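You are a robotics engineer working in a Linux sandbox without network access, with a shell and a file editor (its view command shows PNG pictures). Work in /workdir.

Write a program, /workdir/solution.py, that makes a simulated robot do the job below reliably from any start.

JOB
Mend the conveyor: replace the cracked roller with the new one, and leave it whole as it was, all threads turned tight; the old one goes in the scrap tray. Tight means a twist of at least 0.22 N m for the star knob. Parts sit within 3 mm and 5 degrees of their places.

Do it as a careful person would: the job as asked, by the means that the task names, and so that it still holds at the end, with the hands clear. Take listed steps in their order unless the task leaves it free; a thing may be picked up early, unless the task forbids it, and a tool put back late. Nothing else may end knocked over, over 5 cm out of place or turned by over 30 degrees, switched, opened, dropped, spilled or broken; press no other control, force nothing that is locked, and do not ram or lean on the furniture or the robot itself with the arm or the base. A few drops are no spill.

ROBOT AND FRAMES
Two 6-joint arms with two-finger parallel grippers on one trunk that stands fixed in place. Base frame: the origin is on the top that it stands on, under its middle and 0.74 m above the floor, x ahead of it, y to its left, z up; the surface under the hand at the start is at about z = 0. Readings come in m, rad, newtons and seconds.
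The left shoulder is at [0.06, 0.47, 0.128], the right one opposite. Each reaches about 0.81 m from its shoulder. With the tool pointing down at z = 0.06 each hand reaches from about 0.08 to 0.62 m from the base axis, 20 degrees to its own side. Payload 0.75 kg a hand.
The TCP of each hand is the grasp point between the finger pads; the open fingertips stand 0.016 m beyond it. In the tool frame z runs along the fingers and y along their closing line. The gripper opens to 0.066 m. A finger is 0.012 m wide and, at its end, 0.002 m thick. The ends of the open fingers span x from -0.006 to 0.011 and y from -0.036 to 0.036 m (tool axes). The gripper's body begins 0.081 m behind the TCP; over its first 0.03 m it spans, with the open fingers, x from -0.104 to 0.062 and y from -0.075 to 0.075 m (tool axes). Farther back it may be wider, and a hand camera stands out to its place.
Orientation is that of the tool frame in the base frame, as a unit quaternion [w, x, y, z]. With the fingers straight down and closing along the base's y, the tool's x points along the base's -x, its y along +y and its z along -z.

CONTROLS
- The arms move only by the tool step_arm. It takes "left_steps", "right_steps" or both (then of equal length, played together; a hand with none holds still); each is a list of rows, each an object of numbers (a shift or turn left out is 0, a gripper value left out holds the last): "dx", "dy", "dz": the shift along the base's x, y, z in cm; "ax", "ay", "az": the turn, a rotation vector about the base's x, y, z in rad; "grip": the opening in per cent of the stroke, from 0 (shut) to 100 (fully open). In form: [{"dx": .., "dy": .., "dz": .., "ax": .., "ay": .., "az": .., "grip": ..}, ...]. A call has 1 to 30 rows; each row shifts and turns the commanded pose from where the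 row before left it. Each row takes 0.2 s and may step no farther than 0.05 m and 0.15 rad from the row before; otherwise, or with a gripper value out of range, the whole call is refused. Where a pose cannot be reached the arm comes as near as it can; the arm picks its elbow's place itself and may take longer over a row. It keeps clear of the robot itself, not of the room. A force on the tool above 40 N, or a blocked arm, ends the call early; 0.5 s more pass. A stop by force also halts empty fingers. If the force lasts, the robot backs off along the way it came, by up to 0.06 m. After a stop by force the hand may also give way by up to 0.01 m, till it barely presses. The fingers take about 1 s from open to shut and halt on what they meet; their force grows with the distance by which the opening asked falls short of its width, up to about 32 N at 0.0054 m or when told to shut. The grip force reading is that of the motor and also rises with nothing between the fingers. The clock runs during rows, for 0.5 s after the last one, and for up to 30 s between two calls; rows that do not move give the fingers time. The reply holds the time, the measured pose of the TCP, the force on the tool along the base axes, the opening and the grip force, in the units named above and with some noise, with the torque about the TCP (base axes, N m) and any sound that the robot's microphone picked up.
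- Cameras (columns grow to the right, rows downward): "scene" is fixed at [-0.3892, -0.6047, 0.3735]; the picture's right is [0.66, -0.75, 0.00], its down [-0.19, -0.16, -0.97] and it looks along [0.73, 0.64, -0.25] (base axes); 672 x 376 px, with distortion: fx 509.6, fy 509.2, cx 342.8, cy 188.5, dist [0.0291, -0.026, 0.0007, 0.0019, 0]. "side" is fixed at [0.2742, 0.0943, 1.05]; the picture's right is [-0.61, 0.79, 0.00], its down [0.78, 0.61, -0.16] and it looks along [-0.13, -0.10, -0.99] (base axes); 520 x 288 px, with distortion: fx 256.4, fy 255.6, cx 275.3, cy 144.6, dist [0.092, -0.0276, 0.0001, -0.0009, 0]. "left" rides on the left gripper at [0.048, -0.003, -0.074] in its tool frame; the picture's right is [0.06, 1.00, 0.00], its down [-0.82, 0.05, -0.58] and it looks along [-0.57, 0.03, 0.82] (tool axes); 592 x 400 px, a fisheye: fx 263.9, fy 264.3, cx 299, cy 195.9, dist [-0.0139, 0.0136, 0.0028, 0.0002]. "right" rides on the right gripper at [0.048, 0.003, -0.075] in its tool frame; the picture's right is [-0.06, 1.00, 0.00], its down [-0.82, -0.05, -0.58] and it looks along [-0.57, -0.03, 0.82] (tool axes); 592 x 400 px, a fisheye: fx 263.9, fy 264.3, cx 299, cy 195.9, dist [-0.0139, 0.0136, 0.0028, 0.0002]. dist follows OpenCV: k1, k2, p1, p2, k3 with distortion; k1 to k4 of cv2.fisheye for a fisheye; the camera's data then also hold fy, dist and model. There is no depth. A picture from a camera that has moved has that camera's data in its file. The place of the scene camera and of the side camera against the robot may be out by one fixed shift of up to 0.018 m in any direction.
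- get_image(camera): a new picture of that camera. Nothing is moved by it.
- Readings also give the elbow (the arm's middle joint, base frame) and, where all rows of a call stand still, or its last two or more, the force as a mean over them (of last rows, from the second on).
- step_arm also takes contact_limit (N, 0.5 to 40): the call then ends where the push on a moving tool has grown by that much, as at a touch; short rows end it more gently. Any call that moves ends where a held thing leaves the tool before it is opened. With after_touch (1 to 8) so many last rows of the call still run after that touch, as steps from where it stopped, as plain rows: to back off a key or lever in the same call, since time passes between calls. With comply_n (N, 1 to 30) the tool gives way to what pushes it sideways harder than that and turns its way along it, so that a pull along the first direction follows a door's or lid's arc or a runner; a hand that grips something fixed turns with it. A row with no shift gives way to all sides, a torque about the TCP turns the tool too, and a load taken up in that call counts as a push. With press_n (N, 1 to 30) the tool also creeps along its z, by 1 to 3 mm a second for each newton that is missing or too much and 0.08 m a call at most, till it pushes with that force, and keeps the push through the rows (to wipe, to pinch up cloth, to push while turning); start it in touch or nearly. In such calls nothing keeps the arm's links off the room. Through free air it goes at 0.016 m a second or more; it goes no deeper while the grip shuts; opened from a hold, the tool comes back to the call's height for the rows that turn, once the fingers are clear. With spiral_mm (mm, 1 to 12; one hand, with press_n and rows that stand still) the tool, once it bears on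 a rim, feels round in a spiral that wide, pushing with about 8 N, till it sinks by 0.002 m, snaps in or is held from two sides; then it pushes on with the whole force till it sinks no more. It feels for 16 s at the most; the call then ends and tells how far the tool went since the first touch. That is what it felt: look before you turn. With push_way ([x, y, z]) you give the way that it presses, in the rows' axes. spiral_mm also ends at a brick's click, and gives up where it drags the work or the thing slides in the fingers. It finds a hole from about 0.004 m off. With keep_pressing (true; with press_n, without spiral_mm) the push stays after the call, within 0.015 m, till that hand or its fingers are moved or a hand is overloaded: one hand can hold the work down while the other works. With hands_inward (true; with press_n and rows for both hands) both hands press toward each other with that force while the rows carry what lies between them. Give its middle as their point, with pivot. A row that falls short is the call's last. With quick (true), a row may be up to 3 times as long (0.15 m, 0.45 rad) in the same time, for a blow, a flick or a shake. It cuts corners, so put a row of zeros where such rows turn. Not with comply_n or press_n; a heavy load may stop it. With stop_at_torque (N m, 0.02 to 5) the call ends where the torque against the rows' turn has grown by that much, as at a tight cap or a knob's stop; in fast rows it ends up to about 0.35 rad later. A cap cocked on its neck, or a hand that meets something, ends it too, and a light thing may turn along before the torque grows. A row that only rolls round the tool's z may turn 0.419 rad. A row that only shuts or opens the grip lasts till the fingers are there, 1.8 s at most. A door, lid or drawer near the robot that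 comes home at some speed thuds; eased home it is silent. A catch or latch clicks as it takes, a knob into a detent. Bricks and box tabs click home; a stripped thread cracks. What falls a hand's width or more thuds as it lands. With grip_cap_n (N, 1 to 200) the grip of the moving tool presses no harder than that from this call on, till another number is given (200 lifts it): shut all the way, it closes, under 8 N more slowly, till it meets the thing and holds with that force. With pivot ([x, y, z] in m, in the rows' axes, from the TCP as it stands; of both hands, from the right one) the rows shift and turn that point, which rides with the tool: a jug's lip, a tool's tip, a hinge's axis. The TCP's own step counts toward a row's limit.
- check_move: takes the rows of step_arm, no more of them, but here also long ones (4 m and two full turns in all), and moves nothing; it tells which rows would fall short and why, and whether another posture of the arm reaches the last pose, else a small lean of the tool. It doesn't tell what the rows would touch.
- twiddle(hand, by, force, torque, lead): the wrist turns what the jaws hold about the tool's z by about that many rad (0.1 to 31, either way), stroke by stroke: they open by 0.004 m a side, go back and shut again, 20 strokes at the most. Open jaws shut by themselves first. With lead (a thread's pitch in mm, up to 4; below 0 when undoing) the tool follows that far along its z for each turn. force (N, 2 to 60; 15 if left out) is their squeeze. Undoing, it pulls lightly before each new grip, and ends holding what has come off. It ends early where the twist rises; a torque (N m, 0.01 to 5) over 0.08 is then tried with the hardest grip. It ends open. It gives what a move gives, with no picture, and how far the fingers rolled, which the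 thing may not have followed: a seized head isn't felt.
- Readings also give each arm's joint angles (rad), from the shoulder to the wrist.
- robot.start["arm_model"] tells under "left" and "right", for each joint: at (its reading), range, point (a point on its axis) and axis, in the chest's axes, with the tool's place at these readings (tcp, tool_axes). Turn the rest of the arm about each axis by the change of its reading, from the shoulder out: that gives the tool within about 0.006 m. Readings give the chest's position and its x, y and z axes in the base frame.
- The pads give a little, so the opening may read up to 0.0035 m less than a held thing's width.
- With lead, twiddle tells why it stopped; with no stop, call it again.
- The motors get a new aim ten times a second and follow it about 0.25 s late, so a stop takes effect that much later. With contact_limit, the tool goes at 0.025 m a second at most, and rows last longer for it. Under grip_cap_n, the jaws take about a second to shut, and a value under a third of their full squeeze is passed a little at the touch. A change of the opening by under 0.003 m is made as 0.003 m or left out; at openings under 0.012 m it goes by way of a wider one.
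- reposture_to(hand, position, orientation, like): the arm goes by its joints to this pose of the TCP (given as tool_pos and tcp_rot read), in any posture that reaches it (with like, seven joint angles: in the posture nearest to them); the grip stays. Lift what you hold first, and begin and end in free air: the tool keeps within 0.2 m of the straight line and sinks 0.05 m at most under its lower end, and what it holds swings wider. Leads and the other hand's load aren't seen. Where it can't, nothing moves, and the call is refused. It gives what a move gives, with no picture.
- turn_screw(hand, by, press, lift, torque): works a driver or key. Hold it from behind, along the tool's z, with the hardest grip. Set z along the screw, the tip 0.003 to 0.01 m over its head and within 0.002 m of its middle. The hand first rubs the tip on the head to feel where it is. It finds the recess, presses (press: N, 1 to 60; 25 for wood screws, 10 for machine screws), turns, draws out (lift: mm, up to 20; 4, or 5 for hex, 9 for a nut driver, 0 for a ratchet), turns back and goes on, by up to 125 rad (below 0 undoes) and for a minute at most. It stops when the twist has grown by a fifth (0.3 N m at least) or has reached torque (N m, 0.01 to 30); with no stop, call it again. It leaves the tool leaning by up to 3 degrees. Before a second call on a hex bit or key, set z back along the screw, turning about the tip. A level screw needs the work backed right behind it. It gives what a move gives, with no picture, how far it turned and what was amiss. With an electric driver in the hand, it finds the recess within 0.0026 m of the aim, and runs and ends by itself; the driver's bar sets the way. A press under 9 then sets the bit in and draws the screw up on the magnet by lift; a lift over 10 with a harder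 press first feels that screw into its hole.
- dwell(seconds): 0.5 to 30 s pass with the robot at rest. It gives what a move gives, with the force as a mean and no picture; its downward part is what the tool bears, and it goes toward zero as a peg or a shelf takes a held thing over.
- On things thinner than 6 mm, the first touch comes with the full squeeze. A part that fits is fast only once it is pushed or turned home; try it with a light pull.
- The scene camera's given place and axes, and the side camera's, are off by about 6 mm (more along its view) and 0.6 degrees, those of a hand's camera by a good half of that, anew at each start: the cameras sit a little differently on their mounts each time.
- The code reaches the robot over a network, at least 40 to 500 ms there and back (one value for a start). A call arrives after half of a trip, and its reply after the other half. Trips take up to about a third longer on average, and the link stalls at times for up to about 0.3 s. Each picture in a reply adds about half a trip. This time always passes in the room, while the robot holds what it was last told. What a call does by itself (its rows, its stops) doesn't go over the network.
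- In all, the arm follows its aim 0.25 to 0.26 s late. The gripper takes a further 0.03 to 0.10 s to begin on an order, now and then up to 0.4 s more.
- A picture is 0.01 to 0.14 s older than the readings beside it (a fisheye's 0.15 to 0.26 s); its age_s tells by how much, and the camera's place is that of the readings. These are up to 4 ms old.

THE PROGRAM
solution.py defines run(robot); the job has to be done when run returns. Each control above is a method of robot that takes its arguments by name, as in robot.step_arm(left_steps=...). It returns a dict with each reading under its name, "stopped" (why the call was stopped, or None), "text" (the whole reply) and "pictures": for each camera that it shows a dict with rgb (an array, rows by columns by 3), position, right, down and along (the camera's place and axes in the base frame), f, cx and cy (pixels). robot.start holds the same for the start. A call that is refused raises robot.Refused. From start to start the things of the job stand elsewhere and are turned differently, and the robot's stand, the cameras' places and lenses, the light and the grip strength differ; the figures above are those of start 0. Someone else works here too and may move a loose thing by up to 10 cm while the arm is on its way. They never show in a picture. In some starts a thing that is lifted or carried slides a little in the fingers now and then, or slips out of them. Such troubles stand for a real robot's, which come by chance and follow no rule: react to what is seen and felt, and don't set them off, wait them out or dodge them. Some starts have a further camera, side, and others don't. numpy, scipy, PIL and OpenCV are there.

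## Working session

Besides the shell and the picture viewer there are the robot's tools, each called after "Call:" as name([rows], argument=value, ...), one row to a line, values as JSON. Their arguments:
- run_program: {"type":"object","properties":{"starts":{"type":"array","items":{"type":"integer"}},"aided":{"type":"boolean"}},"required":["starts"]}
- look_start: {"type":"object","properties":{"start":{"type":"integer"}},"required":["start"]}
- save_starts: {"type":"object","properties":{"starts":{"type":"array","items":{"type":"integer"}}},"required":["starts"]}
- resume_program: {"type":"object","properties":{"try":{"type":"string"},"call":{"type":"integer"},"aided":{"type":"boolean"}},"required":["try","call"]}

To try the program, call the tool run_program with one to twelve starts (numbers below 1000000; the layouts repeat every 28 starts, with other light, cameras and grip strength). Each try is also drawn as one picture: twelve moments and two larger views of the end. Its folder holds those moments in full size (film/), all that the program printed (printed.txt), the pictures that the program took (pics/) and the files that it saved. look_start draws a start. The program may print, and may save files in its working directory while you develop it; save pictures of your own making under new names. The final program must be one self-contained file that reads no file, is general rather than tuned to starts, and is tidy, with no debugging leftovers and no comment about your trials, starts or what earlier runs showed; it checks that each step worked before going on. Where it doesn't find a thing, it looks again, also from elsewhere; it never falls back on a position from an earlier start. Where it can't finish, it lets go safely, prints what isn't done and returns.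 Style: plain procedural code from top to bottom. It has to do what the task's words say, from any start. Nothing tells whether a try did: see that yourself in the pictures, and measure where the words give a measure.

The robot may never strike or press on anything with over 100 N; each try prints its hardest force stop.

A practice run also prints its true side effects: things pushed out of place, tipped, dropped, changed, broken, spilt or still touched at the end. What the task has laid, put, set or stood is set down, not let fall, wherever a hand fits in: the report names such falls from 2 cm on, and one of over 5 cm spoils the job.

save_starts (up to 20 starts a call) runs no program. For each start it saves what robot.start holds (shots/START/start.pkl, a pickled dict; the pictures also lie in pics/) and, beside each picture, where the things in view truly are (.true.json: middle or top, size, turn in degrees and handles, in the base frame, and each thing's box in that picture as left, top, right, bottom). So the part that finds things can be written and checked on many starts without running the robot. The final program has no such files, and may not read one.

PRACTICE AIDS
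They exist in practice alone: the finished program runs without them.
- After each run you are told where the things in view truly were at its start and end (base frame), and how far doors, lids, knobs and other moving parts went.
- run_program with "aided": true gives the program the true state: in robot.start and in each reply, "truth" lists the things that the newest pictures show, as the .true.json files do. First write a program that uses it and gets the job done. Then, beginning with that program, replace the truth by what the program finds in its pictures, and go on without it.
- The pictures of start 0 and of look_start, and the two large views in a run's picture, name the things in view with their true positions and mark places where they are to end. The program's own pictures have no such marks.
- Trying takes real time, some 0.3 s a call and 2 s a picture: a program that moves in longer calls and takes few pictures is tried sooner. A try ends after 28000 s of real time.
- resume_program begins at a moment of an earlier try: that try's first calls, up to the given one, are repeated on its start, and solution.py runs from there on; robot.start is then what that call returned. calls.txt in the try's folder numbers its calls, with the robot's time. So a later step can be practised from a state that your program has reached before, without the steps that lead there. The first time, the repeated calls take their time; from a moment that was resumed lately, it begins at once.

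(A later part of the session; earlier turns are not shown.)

```bash
cd /workdir && cat src/p3.py
```

```text
# ---------------------------------------------------------------- the arms

HANDS = {'left': 1, 'right': -1}
JOINTS = [0, 1, 3, 4, 5, 6]
# First guesses, refined by every move: how far each joint hangs below its aim, and how far friction holds it back.
SAG = np.array([0, -14., -7., 0, 0, 0]) / 1000
PLAY = np.array([2.5, 14., 7., 3., 4., 2.]) / 1000
OPEN, WRIST_BACK, STRETCH, ROLL_RANGE = .066, .2, .598, 3.

job = SimpleNamespace()


class Trouble(Exception):
    """A step could not be done."""


def forward(arm, q):
    """The tool's pose, as it is read, and the Jacobian at these joint angles."""
    model, T, axes, points = arm.model, frame(arm.chest), [], []
    for j, angle in zip(JOINTS, q):
        axis, point = unit(np.array(model['axis'][j])), np.array(model['point'][j])
        axes.append(T[:3, :3] @ axis)
        points.append(put(T, point))
        T = T @ turned(axis * (angle - model['at'][j]), point)
    T = T @ arm.tool
    return T, np.hstack([np.cross(axes, T[:3, 3] - np.array(points)), axes]).T


def take_readings(reply):
    for arm in job.arms.values():
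        q = np.array(reply[arm.name + '_joint angles'])[JOINTS]
        T, J = forward(arm, q)
        miss = np.array(reply[arm.name + '_tool_pos']) - T[:3, 3]
        arm.q = q + np.linalg.lstsq(np.vstack([5 * J[:3], np.eye(6)]), np.r_[5 * miss, np.zeros(6)], rcond=None)[0]
        arm.read = forward(arm, arm.q)[0]
        arm.gap = reply[arm.name + '_finger_gap']
        arm.force = np.array(reply[arm.name + '_contact_force'])
        arm.twist = -np.array(reply[arm.name + '_ft_torque']) @ arm.read[:3, 2]
    job.reply = reply  # DEV


def corrected(arm, read):
    """A reading of the tool's pose, less the error that the camera last showed."""
    return frame(read[:3, 3] + arm.shift, turn(arm.tilt) @ read[:3, :3])


def pose(arm):
    return corrected(arm, arm.read)


def as_read(arm, T):
    return frame(T[:3, 3] - arm.shift, turn(-arm.tilt) @ T[:3, :3])


def roll(arm):
    """The wrist's roll, clockwise from above, from the middle of its range."""
    return arm.q[5] * arm.roll_sense


def stretch(arm, T):
    return length(put(as_read(arm, T), [0, 0, -WRIST_BACK]) - arm.shoulder)


def within_reach(arm, T):
    """The pose, leant towards the shoulder as far as is needed to reach it."""
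    for _ in range(90):
        if stretch(arm, T) < STRETCH:
            break
        T = turned(.008 * unit(np.cross(T[:3, 2], T[:3, 3] - arm.shoulder)), T[:3, 3]) @ T
    return T


def joints_for(arm, T):
    want, q = as_read(arm, within_reach(arm, T)), arm.q
    d = apart(arm.read, want)
    n = 1 + int(max(length(d[:3]) / .03, length(d[3:]) / .2))
    for share in np.minimum(np.arange(1, n + 4) / n, 1):
        F, J = forward(arm, q)
        q = q + np.linalg.solve(J.T @ J + 1e-6 * np.eye(6), J.T @ apart(F, between(arm.read, want, share)))
    q[5] = np.clip((q[5] + np.pi) % (2 * np.pi) - np.pi, -ROLL_RANGE, ROLL_RANGE)
    return q


def sync(arm):
    """Makes the commanded pose a known one where the arm rests; at the start and at a stop the robot sets its own."""
    arm.aim = np.clip(arm.q + arm.sag, *arm.limits)
    T = forward(arm, arm.aim)[0]
    try:
        take_readings(job.robot.reposture_to(
            hand=arm.name, position=T[:3, 3].tolist(), like=np.insert(arm.q, 2, 0).tolist(),
            orientation=np.roll(Rotation.from_matrix(T[:3, :3]).as_quat(), 1).tolist()))
    except job.robot.Refused:
        note('SYNC REFUSED')  # DEV
        pass


def play(arm, rows, **options):
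    """Plays the rows; gives the reason if they were stopped."""
    for first in range(0, len(rows), 30):
        reply = job.robot.step_arm(**{arm.name + '_steps': rows[first:first + 30]}, **options)
        take_readings(reply)
        if reply['stopped'] or 'press_n' in options:
            note('STOP', (reply['stopped'] or '')[:110], arm.force, round(arm.twist, 2))  # DEV
            sync(arm)
            return reply['stopped']
    return None


def row(d):
    return dict(zip(('dx', 'dy', 'dz', 'ax', 'ay', 'az'), map(float, np.r_[100 * d[:3], d[3:]])))


def grip_row(gap):
    return {'grip': float(np.clip(gap / OPEN * 100, 0, 100))}


def roll_rows(arm, to, step=.41):
    """Rows that roll the wrist to this angle."""
    angle = np.clip(to, -ROLL_RANGE, ROLL_RANGE) - arm.aim[5] * arm.roll_sense
    n = 1 + int(abs(angle) / step)
    arm.aim = arm.aim + np.eye(6)[5] * angle * arm.roll_sense
    return [row(np.r_[0, 0, 0, forward(arm, arm.aim)[0][:3, 2] * angle / n])] * n


def rows_to(arm, aim, step=.035):
    """Rows that take the commanded pose along a straight line to that of these joint angles."""
    aim = np.clip(aim, *arm.limits)
    A, B = forward(arm, arm.aim)[0], forward(arm, aim)[0]
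    swing = max(abs(aim - arm.aim).max(), length(apart(A, B)[3:]))
    n = 1 + int(max(length(B[:3, 3] - A[:3, 3]) / step, swing / min(.13, 6 * step)))
    while True:
        way = [frame(A[:3, 3] + s * (B[:3, 3] - A[:3, 3]), forward(arm, arm.aim + s * (aim - arm.aim))[0][:3, :3])
               for s in np.linspace(0, 1, n + 1)]
        steps = [apart(a, b) for a, b in zip(way, way[1:])]
        if max(length(d[3:]) for d in steps) < .145:
            break
        n += 1
    arm.aim = aim
    return [row(d) for d in steps]


def relax_rows(arm, lift=0.):
    """Rows that put the aim where the arm is, so that it neither presses nor creeps."""
    return rows_to(arm, arm.q + arm.sag + np.linalg.lstsq(forward(arm, arm.q)[1], np.eye(6)[2] * lift, rcond=.01)[0])


def move(arm, T, step=.035, free=.05, **options):
    """Goes to a pose, leading each joint by its friction.

    A miss smaller than free is taken to be due to the arm and not to a touch, and refines the sag and the friction.
    """
    q, before = joints_for(arm, T), arm.q
    way = q - before
    if abs(way).max() > .2:
        way = q - joints_for(arm, between(pose(arm), T, .8))
        way[5] = q[5] - before[5]
    sense = np.sign(way) * (abs(way) > .0007 * np.array([1, 1, 1, 2, 2, 2]))
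    stopped = play(arm, rows_to(arm, q + arm.sag + sense * arm.play, step) + [row(np.zeros(6))], **options)
    if not stopped and length(pose(arm)[:3, 3] - T[:3, 3]) < free:
        miss, far = np.clip(q - arm.q, -.03, .03), abs(q - before) > .03
        arm.sag = np.clip(arm.sag + np.where(far, .5, .4) * miss * abs(sense), SAG - .03, SAG + .03)
        arm.play = np.clip(arm.play + np.where(far, 0, .25) * miss * sense, .4 * PLAY, 1.7 * PLAY)
    return stopped


def settle(arm, T, within, tries=5, free=.05):
    """Moves until the tool is that near the pose."""
    T = within_reach(arm, T)
    for _ in range(tries):
        d = apart(pose(arm), T)
        if length(d[:3]) < within and length(d[3:]) < 8 * within:
            break
        if move(arm, T, .015, free):
            raise Trouble(f'the {arm.name} hand has met something')
    note('  settle', mm(apart(pose(arm), T)[:3]), deg(apart(pose(arm), T)[3:]), _)  # DEV


def jaws(arm, gap):
    if abs(gap - arm.gap) > .001:
        play(arm, [grip_row(gap)])


def picture(arm):
    pic = prepare(job.robot.get_image(camera=arm.name)['pictures'][arm.name], arm.mount, arm.gap)
    pic['frame'], pic['read'] = pose(arm) @ arm.mount, arm.read
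    keep(arm, pic)  # DEV
    return pic


def set_up(robot):
    job.robot, job.arms, start = robot, {}, robot.start
    for name, side in HANDS.items():
        model, chest = start['arm_model'][name], np.array(start['chest position'])
        sense = np.sign(np.dot(model['axis'][6], model['tool_axes'][2]))
        z, wrist = sense * unit(np.array(model['axis'][6])), np.array(model['point'][6])
        y = unit(np.cross(z, model['tool_axes'][0]))
        job.arms[name] = SimpleNamespace(
            name=name, side=side, model=model, chest=chest, shoulder=chest + model['point'][1], roll_sense=sense,
            tool=frame(wrist + z * (z @ (model['tcp'] - wrist)), np.column_stack([np.cross(y, z), y, z])),
            limits=(np.array(model['range'])[JOINTS] + [.01, -.01]).T, shift=np.zeros(3), tilt=np.zeros(3),
            sag=SAG, play=PLAY)
    take_readings(start)
    for arm in job.arms.values():
        pic = start['pictures'][arm.name]
        arm.mount = find_mount(pic, inv(arm.read) @ camera_frame(pic), arm.gap)
        note('mount', arm.name, mm(arm.mount[:3, 3]))  # DEV
```

```bash
cd /workdir && sed -n 1,480p src/p4.py
```

```text
# ---------------------------------------------------------------- what is known of the things

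TILTS = [(frame(R=turn([a, 0, 0]) @ turn([0, 0, flip])), .2 * abs(a))
         for a in np.radians([0, 7, -7, 14, -14, 21, -21, 28, -28]) for flip in (0, np.pi)]
KNOB_GRIP = KNOB_HEIGHT + .004
HOME = .003
SAME = np.eye(4)
ENDWISE = (SAME, level([0, -.026, 0], np.pi))

# Of each kind of thing:
#   solids, colour   its model
#   rest, face       the heights of its origin and of its face when it lies on the table
#   yaws             the headings to try when searching
#   starts           the poses near a guess from which a fit is begun, each with a doubt
#   depth, tilt      how far a guess may be off in height and in tilt
#   turns, holds     the turns that leave it the same and the ways to hold it, each with a cost
#   gaps, opening    the least and the greatest gap of the jaws that hold it, and their opening to take it
#   shifts           how far it may move in them, along and about its axes
#   rim, clear       the heights over its seat at which it bears on the rim and at which it is clear
KINDS = {
    'knob': dict(
        solids=KNOB, colour=DARK, rest=0., face=.036, yaws=[0.],
        starts=[(level([0, 0, 0], a), 0) for a in np.radians([0, 36, 18, 54])], depth=.008, tilt=.03,
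        turns=[(level([0, 0, 0], a), 0) for a in np.arange(5) * 2 * np.pi / 5],
        holds=[(down([0, 0, KNOB_GRIP], -1.03), 0)], gaps=(.0245, .0365), opening=.046,
        shifts=[.002, .002, .002, .025, .025, .3], rim=.006, clear=.019),
    'fallen knob': dict(
        solids=moved(FALLEN, KNOB), face=.015, yaws=np.radians(range(0, 360, 20)),
        starts=[(SAME, 0), (level([0, 0, 0], np.pi), 0)], turns=[(SAME, 0)],
        holds=[(frame([.01, 0, .0165], turn([0, b, 0])) @ down([0, 0, .008], a), 0)
               for a in (0, np.pi) for b in (.65, .5)]),
    'guide': dict(
        solids=GUIDE, colour=BLUE, rest=0., face=.008, yaws=np.radians(range(0, 180, 5)),
        starts=[(frame([x, 0, 0]) @ S, .12 * (x != 0)) for x in (0, -.02, .02, -.04, .04, -.06, .06) for S in ENDWISE],
        depth=.0003, tilt=.03, turns=[(SAME, 0)],
        holds=[(down([0, 0, .029], a) @ frame([-.012, 0, 0]), 0) for a in (0, np.pi)], gaps=(.0015, .0094),
        opening=.022, shifts=[.004, .0003, .003, .003, .04, .01], rim=.016, clear=.021),
    'fallen guide': dict(
        solids=moved(TOPPLED, GUIDE), holds=[(down([0, -.024, .034], a), 0) for a in (0, np.pi)]),
    # One end of it lies on something. It is taken across its whole width, as it may also have rolled.
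    'leaning guide': dict(
        face=.03, depth=.01, tilt=.15, gaps=(.0015, .045), opening=.06,
        starts=[(frame([0, 0, .125 * abs(b)], turn([0, b, 0])) @ S, .1) for b in (-.3, .3, -.15, .15) for S in ENDWISE],
        holds=[(down([x, -.012, .012], a), .1 * abs(x)) for x in (0, -.02, .02, -.04, .04) for a in (0, np.pi)]),
    'roller': dict(
        solids=ROLLER, colour=WARM, rest=ROLLER_RADIUS, face=.02, yaws=np.radians(range(0, 180, 10)),
        starts=[(SAME, 0)], depth=.008, tilt=.03, turns=TILTS,
        holds=[(down([x, 0, .008]), 4 * abs(x)) for x in (0, -.015, .015)], gaps=(.025, .037), opening=.041,
        shifts=[.005, .0015, .003, 1e-4, .06, .03], rim=.008, clear=.024),
    'tray': dict(
        solids=TRAY, colour=RED, rest=0., face=.02, yaws=np.radians(range(0, 180, 10)),
        starts=[(SAME, 0)], depth=.008, tilt=.03),
    'cradle': dict(
        solids=CRADLE, colour=BROWN, rest=0., face=.008, yaws=np.radians(range(0, 180, 15)),
        starts=[(SAME, 0)], tilt=.03),
}
# The kinds that a dropped part of each colour may be found as.
FORMS = {DARK: ('knob', 'fallen knob'), BLUE: ('guide', 'fallen guide', 'leaning guide')}
# What changes once it is in the fingers, so that it is laid down the right way up. A fallen guide is let go leaning
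# beyond its balance. A leaning guide may be anywhere between the jaws.
RIGHTING = {
    'fallen knob': dict(KINDS['knob'], kind='knob'),
    'fallen guide': dict(opening=.013, turns=[(S @ turned([.82, 0, 0], np.array([0, -.026, 0])), 0) for S in ENDWISE]),
    'leaning guide': dict(solids=[box([-.13, -.043, 0], [.13, .019, .03])]),
}

ROBOT = [rod([0, 0, 0], [0, 0, .095], .042), rod([0, 0, .09], [-.15, 0, .56], .02),
         box([-.26, -.08, .52], [-.06, .08, .7])] \
    + [rod([.06, y, 0], [.06, y, .15], .105) for y in (-.47, .47)] \
    + [box([-.15, y - .06, 0], [0, y + .06, .06]) for y in (-.47, .47)]
TABLE = [box([-2, -2, -1], [2, 2, 0])]
# In the conveyor's frame: the space behind it in which the leaflet leans, and the reach of the bench.
LEAFLET = moved(frame([.13, 0, 0], turn([0, .46, 0])), [box([0, -.38, -.1], [.4, .3, .36])])
BENCH = np.array([.4, .6])
FLOOR = np.dstack([GRID, 0 * GRID[..., 0]])


def add_thing(name, kind, seat=None, **changes):
    """state is 'seated' (in the conveyor), 'held', 'loose' or 'lost'; pose is where it was last seen."""
    thing = SimpleNamespace(**{'sought': KINDS[kind]['colour'], **KINDS[kind], **changes}, name=name, kind=kind,
                            seat=seat, pose=seat, place=None, missed=[], state='lost' if seat is None else 'seated')
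    job.things.append(thing)
    return thing


def held_thing():
    return next((t for t in job.things if t.state == 'held'), None)


def solids_of(state, but=None):
    return [s for t in job.things if t.state == state and t is not but for s in moved(t.pose, t.solids)]


def obstacles(but=None):
    return ROBOT + moved(job.conveyor, FRAME) + solids_of('seated', but) + solids_of('loose', but)


def hand_points(gap):
    """Points on the outside of the hand, in the tool frame."""
    depths = np.linspace(-.017, .072, 13)
    marks = [-.017, .005, .028, .05, .072]
    fingers = [[np.interp(d, marks, xs), side * (gap / 2 + np.interp(d, marks, [.002, .012, .021, .025, .025])), -d]
               for d in depths for side in (-1, 1)
               for xs in ([-.004, -.01, -.018, -.028, -.02], [.01, .016, .024, .032, .025])]
    blocks = [([-.022, 0, .025], np.linspace(-.078, .078, 9), [-.072, -.1]),
              ([.044, .066], [-.018, 0, .018], [-.065, -.09]), ([-.035, .035], [-.035, .035], [-.15, -.2]),
              ([-.106, -.08, -.055], [-.028, 0, .028], [-.1, -.125, -.15])]
    return np.vstack([fingers] + [np.stack(np.meshgrid(*b), -1).reshape(-1, 3) for b in blocks])


def surface_points(thing):
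    return outline(moved(frame([0, 0, -1]), thing.solids), .015)[0] + [0, 0, 1]


def footprint(thing):
    """Points on a thing and on the ends of the fingers that take it."""
    fingers = put(thing.holds[0][0], hand_points(thing.opening))
    return np.vstack([surface_points(thing), fingers[fingers[:, 2] < .042]])


# ---------------------------------------------------------------- planning the hands' ways

def backed(T, distance):
    return T @ frame([0, 0, -distance])


def strain(arm, T):
    """The cost of a pose near the end of the arm's reach or of its roll, or with the elbow far back."""
    out = (put(T, [0, 0, -WRIST_BACK]) - arm.shoulder)[:2]
    twist = (heading(as_read(arm, T)) - np.arctan2(out[1], out[0])) % (2 * np.pi) - np.pi
    return 12 * max(0, stretch(arm, raised(T, .03)) - .58) + max(0, abs(twist) - 2.7) + .3 * max(0, .27 - length(out))


def room_for(poses, P, solids):
    """How clear of the solids these points of the tool are at each pose."""
    poses = np.array(poses)
    return clearance(np.einsum('nij,pj->npi', poses[:, :3, :3], P) + poses[:, None, :3, 3], solids).min(1)


def choose(arm, options, gap, thing):
    """The index of the best of (tool pose, cost): clear of things, easy to reach and with little turning."""
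    poses, P = [T for T, _ in options], hand_points(gap)
    room = np.min([room_for([backed(T, d) for T in poses], P, obstacles(thing)) for d in (0, .045)]
                  + [4 * room_for(poses, P, TABLE)], 0)
    costs = np.interp(room, [-.1, 0, .005, .02], [4, .05, .01, 0]) \
        - 3 * np.minimum(room_for(poses, P, moved(job.conveyor, LEAFLET)), 0) \
        + [cost + strain(arm, T) + .004 * length(apart(pose(arm), T)[3:]) for T, cost in options]
    i = costs.argmin()  # DEV
    note('choose', i, 'of', len(options), 'cost', round(costs[i], 3), 'room', mm(room[i]), 'stretch', mm(stretch(arm, poses[i])), 'lean', deg(poses[i][:2, 2]))  # DEV
    return costs.argmin()


def plan_way(arm, T):
    """A way up, across and down to a pose, as low and straight as keeps the hand and its load clear of everything."""
    thing, here, shares = held_thing(), pose(arm), np.linspace(0, 1, 12)
    P = np.vstack([hand_points(arm.gap)] + ([put(thing.in_hand, surface_points(thing))] if thing else []))
    things, leaflet = TABLE, []
    if job.conveyor is not None:
        things, leaflet = TABLE + obstacles()[len(ROBOT):], moved(job.conveyor, LEAFLET)
    (ax, ay), (bx, by) = here[:2, 3], T[:2, 3]
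    corners = [(max(ax, bx, .2), ay), (max(ax, bx, .2), by), (ax, by), (bx, ay), (.14, .22 * arm.side),
               (0, .22 * arm.side), (.27, .36 * arm.side)]
    best = np.inf, None
    for via in [[]] + [[frame([x, y, 0], F[:3, :3])] for x, y in corners for F in (here, T)]:
        marks = [here] + via + [T]
        detour = length(np.diff([F[:2, 3] for F in marks], axis=0)).sum() - length(T[:2, 3] - here[:2, 3])
        extra = .005 * detour + sum(.001 + .1 * strain(arm, raised(F, .12)) for F in via)
        if extra > best[0]:
            continue
        joints = [arm.q] + [joints_for(arm, raised(F, max(0, .12 - F[2, 3]))) for F in marks[1:]]
        turns = [corrected(arm, forward(arm, a + s * (b - a))[0])[:3, :3]
                 for a, b in zip(joints, joints[1:]) for s in shares]
        for height in np.arange(.09, .25, .015):
            cost = extra + .01 * (height - .09)
            if cost > best[0]:
                break
            way = [raised(F, max(0, height - F[2, 3])) for F in marks]
            line = [A[:3, 3] + s * (B[:3, 3] - A[:3, 3]) for A, B in zip(way, way[1:]) for s in shares]
            poses = [frame(p, R) for p, R in zip(line, turns)]
            climbs = [between(A, B, s) for A, B in ((here, way[0]), (T, way[-1])) for s in (.3, .6)]
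            cost += max(0, .016 - room_for(poses, P, things).min()) \
                + max(0, .016 - room_for(poses + climbs, P, ROBOT).min()) \
                + .25 * max(0, -room_for(poses, P, leaflet).min())
            best = min(best, (cost, way), key=lambda plan: plan[0])
    note('travel', arm.name, 'cost', mm(best[0]), [mm(F[:3, 3]) for F in best[1]])  # DEV
    return best[1] + [T]


def travel(arm, T):
    """Goes to a pose by a clear way; tells whether it got there."""
    sync(arm)
    for F in plan_way(arm, T):
        d = apart(pose(arm), within_reach(arm, F))
        if length(d[:3]) > .005 or length(d[3:]) > .03:
            stopped = move(arm, F, .025 if held_thing() else .035)
            check_hold(arm)
            if stopped:
                raise Trouble(f'the {arm.name} hand was stopped on its way')
    if length(pose(arm)[:3, 3] - T[:3, 3]) > .025: note('SHORT', mm(pose(arm)[:3, 3] - T[:3, 3]))  # DEV
    return length(pose(arm)[:3, 3] - T[:3, 3]) < .025


def park(arm):
    travel(arm, down([.34, .38 * arm.side, .27]))


def use(arm):
    """Only one hand is over the work at a time."""
    if job.active is not arm:
        park(job.active)
        job.active = arm


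def nearer_arm(*poses):
    return min(job.arms.values(), key=lambda arm: max(length(T[:2, 3] - arm.shoulder[:2]) for T in poses))


# ---------------------------------------------------------------- looking

NARROW, WIDE = (12, 6, 3, 2), (30, 15, 7, 3, 2)
SEEN = .55
VIEWPOINTS = ((.17, .2), (.24, .08), (.12, .27))


def in_the_way(pic, but=None):
    """Everything known that may hide something in this picture."""
    load = held_thing()
    return obstacles(but) + (moved(pic['frame'] @ inv(job.active.mount) @ load.in_hand, load.solids) if load else [])


def fit_in_room(pic, T, solids, others, spread, **options):
    """fit, with poses in the base frame."""
    C = inv(pic['frame'])
    T, count, share = fit(pic, C @ T, solids, moved(C, others), np.array(spread), **options)
    return pic['frame'] @ T, count, share


def take_error(arm, pic, seen_at):
    """Corrects the arm's readings so that the conveyor in this picture is where it belongs."""
    pic['frame'] = job.conveyor @ inv(seen_at) @ pic['frame']
    true = pic['frame'] @ inv(arm.mount)
    arm.shift, arm.tilt = true[:3, 3] - pic['read'][:3, 3], turn_of(true[:3, :3] @ pic['read'][:3, :3].T)
    pic['frame'] = corrected(arm, pic['read']) @ arm.mount


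def locate_hand(arm, pic, but=None, least=30):
    """Fits the conveyor, but for one part, to correct the arm's readings. Tells whether enough of it was seen."""
    solids = FRAME + moved(inv(job.conveyor), solids_of('seated', but))
    others = [s for t in job.things if t.state == 'held' for s in moved(pose(arm) @ t.in_hand, t.solids)]
    others += solids_of('loose') + (moved(but.pose, but.solids) if but and but.state == 'seated' else [])
    for spread, reaches in (([.004] * 3 + [.015] * 3, NARROW), ([.01] * 3 + [.04] * 3, WIDE)):
        T, count, share = fit_in_room(pic, job.conveyor, solids, others, spread, reaches=reaches,
                                      pivot=inv(arm.mount)[:3, 3], shades=[BLUE, WARM])
        if count >= least and share > .6:
            take_error(arm, pic, T)
            note('locate', arm.name, count, round(share, 2), mm(arm.shift), deg(arm.tilt), 'at', mm(put(inv(job.conveyor), pose(arm)[:3, 3])), 'roll', round(roll(arm), 1))  # DEV
            return True
        if least == 30: note('locate FAILED', count, round(share, 2))  # DEV
    return False


def located_picture(arm, but=None):
    """A picture in which the conveyor shows where the hand is; taken from higher up if need be."""
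    for height in (0, .025, .025):
        if height:
            lift(arm, height)
        pic = picture(arm)
        if locate_hand(arm, pic, but):
            return pic
    raise Trouble('the conveyor is not seen where it should be')


def measure(pic, thing, T, shift, depth):
    """Fits a thing that lies near this pose. Gives its pose and how well it is seen, from 0 to 1."""
    middle = np.mean([F[:3, 3] for _, F, _, _ in thing.solids[:2]], 0)
    spread = [shift, shift, depth, thing.tilt, thing.tilt, .3 if thing.colour == DARK else .1]
    best = T, 0
    for reaches in (NARROW, WIDE):
        for S, doubt in thing.starts:
            found, count, share = fit_in_room(pic, T @ S, thing.solids, in_the_way(pic, thing), spread,
                                              pivot=put(inv(pic['frame']) @ T @ S, middle), reaches=reaches)
            # From above a guide looks much the same either way round, so the way it last lay is preferred.
            doubt += .15 * (thing.colour == BLUE and found[:3, 0] @ thing.pose[:3, 0] < 0)
            best = max(best, (found, share * ramp(count, 8, 24) - doubt), key=lambda pair: pair[1])
            if best[1] > .85:
                return best
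    return best


def resting(thing, T):
    """The pose of a thing that rests on the table and is seen at this one."""
    if thing.kind != 'leaning guide':
        return level(np.r_[T[:2, 3], thing.rest], heading(T))
    middle = np.array([0, -.01, .01])
    return level(put(T, middle), heading(T)) @ frame(R=turn([0, -np.arcsin(T[2, 0]), 0])) @ frame(-middle)


def sighting(pics, thing):
    """The merit and the pose of the best match for a thing on the table; those near its last place count for more."""
    cost = np.where((abs(put(inv(job.conveyor), FLOOR)[..., :2]) < BENCH + .02).all(-1), 0., 9.)
    cost[clearance(FLOOR + [0, 0, .01], moved(job.conveyor, FRAME)) < .005] = 9
    if thing.pose is not None:
        cost += np.minimum(length(GRID - thing.pose[:2, 3]), .25)
    guesses = []
    for pic in pics:
        view = table_view(pic, thing.face, in_the_way(pic))[0]
        scores, yaws = match(view, thing.solids, {thing.colour: thing.sought}, thing.yaws)
        for _ in range(4):
            cell = np.unravel_index((scores - cost).argmax(), scores.shape)
            if scores[cell] > .2:
                guesses.append((scores[cell] - cost[cell], pic, level(np.r_[GRID[cell], thing.rest], yaws[cell])))
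            scores[length(GRID - GRID[cell]) < .04] = 0
    for score, pic, T in sorted(guesses, key=lambda guess: -guess[0])[:8]:
        T, quality = measure(pic, thing, T, .008, .012)
        note('spot', thing.name, thing.kind, round(score, 2), round(quality, 2), mm(T[:3, 3]), deg(heading(T)))  # DEV
        if quality > SEEN:
            afloat = abs(put(T, surface_points(thing))[:, 2].min())
            return quality + score / 2 - 6 * min(afloat, .04), resting(thing, T)
    return 0, None


def spot(pics, thing):
    """Searches these pictures for a thing in each of its forms. Tells whether it was found."""
    thing.state, best = 'lost', 0
    kinds = FORMS.get(thing.colour, ())
    forms = [{**KINDS[kinds[0]], **KINDS[kind], 'kind': kind} for kind in kinds] or [{}]
    for form, (merit, T) in [(form, sighting(pics, SimpleNamespace(**{**vars(thing), **form}))) for form in forms]:
        if merit > best:
            vars(thing).update(form, state='loose', pose=T)
            best = merit
    return best > 0


def fell_into_seat(pic, thing):
    """Tells whether a part that was lost over its seat is seen there."""
    if thing.seat is None or length(thing.pose[:2, 3] - thing.seat[:2, 3]) > .03:
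        return False
    T, quality = measure(pic, thing, raised(thing.seat, .004), .004, .008)
    note('in seat?', thing.name, round(quality, 2), mm(apart(thing.seat, T)[:3]), deg(apart(thing.seat, T)[3:]))  # DEV
    if quality > SEEN:
        thing.state, thing.pose = 'seated', T
    return quality > SEEN


def look_round(arm, x, y):
    """Three pictures from high above that cover the table on the arm's side and in the middle."""
    use(arm)
    if not held_thing():
        jaws(arm, OPEN)
    pics = []
    for pitch in (.3, -.15, -.6):
        T = frame(R=turn([0, -pitch, 0])) @ down([0, 0, 0])
        T = frame(np.array([x, y * arm.side, .38]) - put(T, arm.mount[:3, 3])) @ T
        if pics:
            move(arm, T)
        else:
            travel(arm, T)
        pics.append(picture(arm))
    return pics


def search(arm, thing):
    """Looks for a thing: first all round where it was, then over the whole table."""
    if not held_thing():
        jaws(arm, OPEN)
    for yaw in (0, 2.1, -2.1) if thing.pose is not None else ():
        views = [(down(np.r_[thing.pose[:2, 3] + [x, y], .17], yaw), length([x, y]))
                 for x in (-.05, 0, .05) for y in (-.05, 0, .05)]
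        travel(arm, views[choose(arm, views, arm.gap, None)][0])
        pic = picture(arm)
        if (locate_hand(arm, pic, least=100) and fell_into_seat(pic, thing)) or spot([pic], thing):
            return
    for x, y in VIEWPOINTS:
        for each in [arm] + [other for other in job.arms.values() if other is not arm and not held_thing()]:
            if spot(look_round(each, x, y), thing):
                return
    raise Trouble(f'the {thing.name} is not found')


def look_at(arm, thing):
    """Measures a loose thing anew and tells whether it lies where it was thought to; if not, finds it again."""
    pic, before = picture(arm), thing.pose
    located = locate_hand(arm, pic, least=100)
    T, quality = measure(pic, thing, before, .006, thing.depth)
    note('look', thing.name, round(quality, 2), mm(apart(before, T)[:3]), deg(apart(before, T)[3:]), located)  # DEV
    if quality < SEEN:
        if not spot([pic], thing):
            search(arm, thing)
        return False
    if thing.kind == 'guide':
        T = pic['frame'] @ slid_to_hole(pic, inv(pic['frame']) @ T)
        note('  hole', pic['hole'])  # DEV
    thing.pose = level(T[:3, 3], heading(T))
    if not located:
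        # Without the conveyor in sight, the table under the thing tells the hand's height.
        arm.shift = arm.shift + [0, 0, thing.rest - T[2, 3]]
        thing.pose[2, 3] = thing.rest
    return length(T[:2, 3] - before[:2, 3]) < .015


def view_conveyor(arm):
    """Looks round until the conveyor is seen. Gives the pictures, the best of them and the conveyor's pose in it."""
    for x, y in VIEWPOINTS:
        pics, guesses, best = look_round(arm, x, y), [], (250, None, None)
        for pic in pics:
            scores, yaws = match(table_view(pic, .055)[0], WHOLE, {BLUE: BLUE, WARM: WARM},
                                 np.radians(range(-90, 90, 6)))
            cell = np.unravel_index(scores.argmax(), scores.shape)
            guesses.append((scores[cell], pic, level(np.r_[GRID[cell], 0], yaws[cell])))
        for score, pic, guess in sorted(guesses, key=lambda guess: -guess[0])[:2]:
            # The rollers repeat, so the fit starts at several places along the conveyor.
            for along in np.arange(-.08, .09, .02):
                T, count, share = fit_in_room(pic, guess @ frame([0, along, 0]), WHOLE, [], [.015] * 3 + [.06] * 3,
                                              shades=[BLUE, WARM], reaches=(18, 9, 5, 3, 2))
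                if score > .2 and share > .6 and count > best[0]:
                    note('conveyor', arm.name, round(score, 2), count, round(share, 2), mm(T[:3, 3]), deg(turn_of(T[:3, :3])))  # DEV
                    best = count, pic, T
        if best[1] is not None:
            return pics, best[1], best[2]
    raise Trouble('the conveyor is not found')


def cracked_slot(pics):
    """The slot whose roller is brown rather than yellow, or None if that is not plain."""
    hues = []
    for y in SLOTS:
        P = put(job.conveyor, [[x, y + side, .059] for x in np.linspace(-.03, .03, 15) for side in (-.005, 0, .005)])
        rgb = []
        for pic in pics:
            uv = project(pic, put(inv(pic['frame']), P))
            rgb.append(sample(pic['image'], uv)[in_sight(pic, uv)])
        r, g, b = np.vstack(rgb).T
        warm = r > 1.2 * b + 5
        hues.append(np.median((r - g)[warm] / (r - b)[warm]) if warm.sum() > 15 else np.nan)
    if np.isnan(hues).any() or np.diff(np.sort(hues))[-1] < .06:
        return None
    return SLOTS[np.argmax(hues)]


def coloured_cells(pic, hidden_by=()):
    """The cells of the table in which something coloured is seen, and all that are seen."""
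    view, seen = table_view(pic, .008, hidden_by)
    return cv2.blur(view[..., [BLUE, WARM, RED]].max(-1), (3, 3)) > .15, seen


def survey():
    """Finds the conveyor, its cracked roller and the bare parts of the table. Gives the slot and the pictures."""
    views = [view_conveyor(arm) for arm in job.arms.values()]
    # The hands' places are read better than their tilts, so the conveyor is placed by where it sees them.
    read = np.array([pic['read'][:3, 3] for _, pic, _ in views])
    local = np.array([put(inv(T), pic['read'][:3, 3]) for _, pic, T in views])
    yaw = np.arctan2(*(read[0] - read[1])[1::-1]) - np.arctan2(*(local[0] - local[1])[1::-1])
    job.conveyor = level((read - put(level([0, 0, 0], yaw), local)).mean(0) * [1, 1, 0], yaw)
    pics = []
    for arm, (more, best, T) in zip(job.arms.values(), views):
        take_error(arm, best, T)
        note('error', arm.name, mm(arm.shift), deg(arm.tilt), mm(job.conveyor[:3, 3]), deg(heading(job.conveyor)))  # DEV
        pics += [dict(pic, frame=corrected(arm, pic['read']) @ arm.mount) for pic in more]
    job.bare = np.any([seen & ~coloured for coloured, seen in map(coloured_cells, pics)], 0)
    for x, y in VIEWPOINTS[1:]:
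        if cracked_slot(pics) is None:
            pics += look_round(job.active, x, y)
    if cracked_slot(pics) is None:
        raise Trouble('no roller is seen to be cracked')
    return cracked_slot(pics), pics


# ---------------------------------------------------------------- taking and laying

def holds(arm, thing):
    return thing.gaps[0] < arm.gap < thing.gaps[1]


def check_hold(arm):
    thing = held_thing()
    if thing and not holds(arm, thing):
        thing.state, thing.pose = 'lost', pose(arm) @ thing.in_hand
        raise Trouble(f'the {thing.name} has left the fingers')
```

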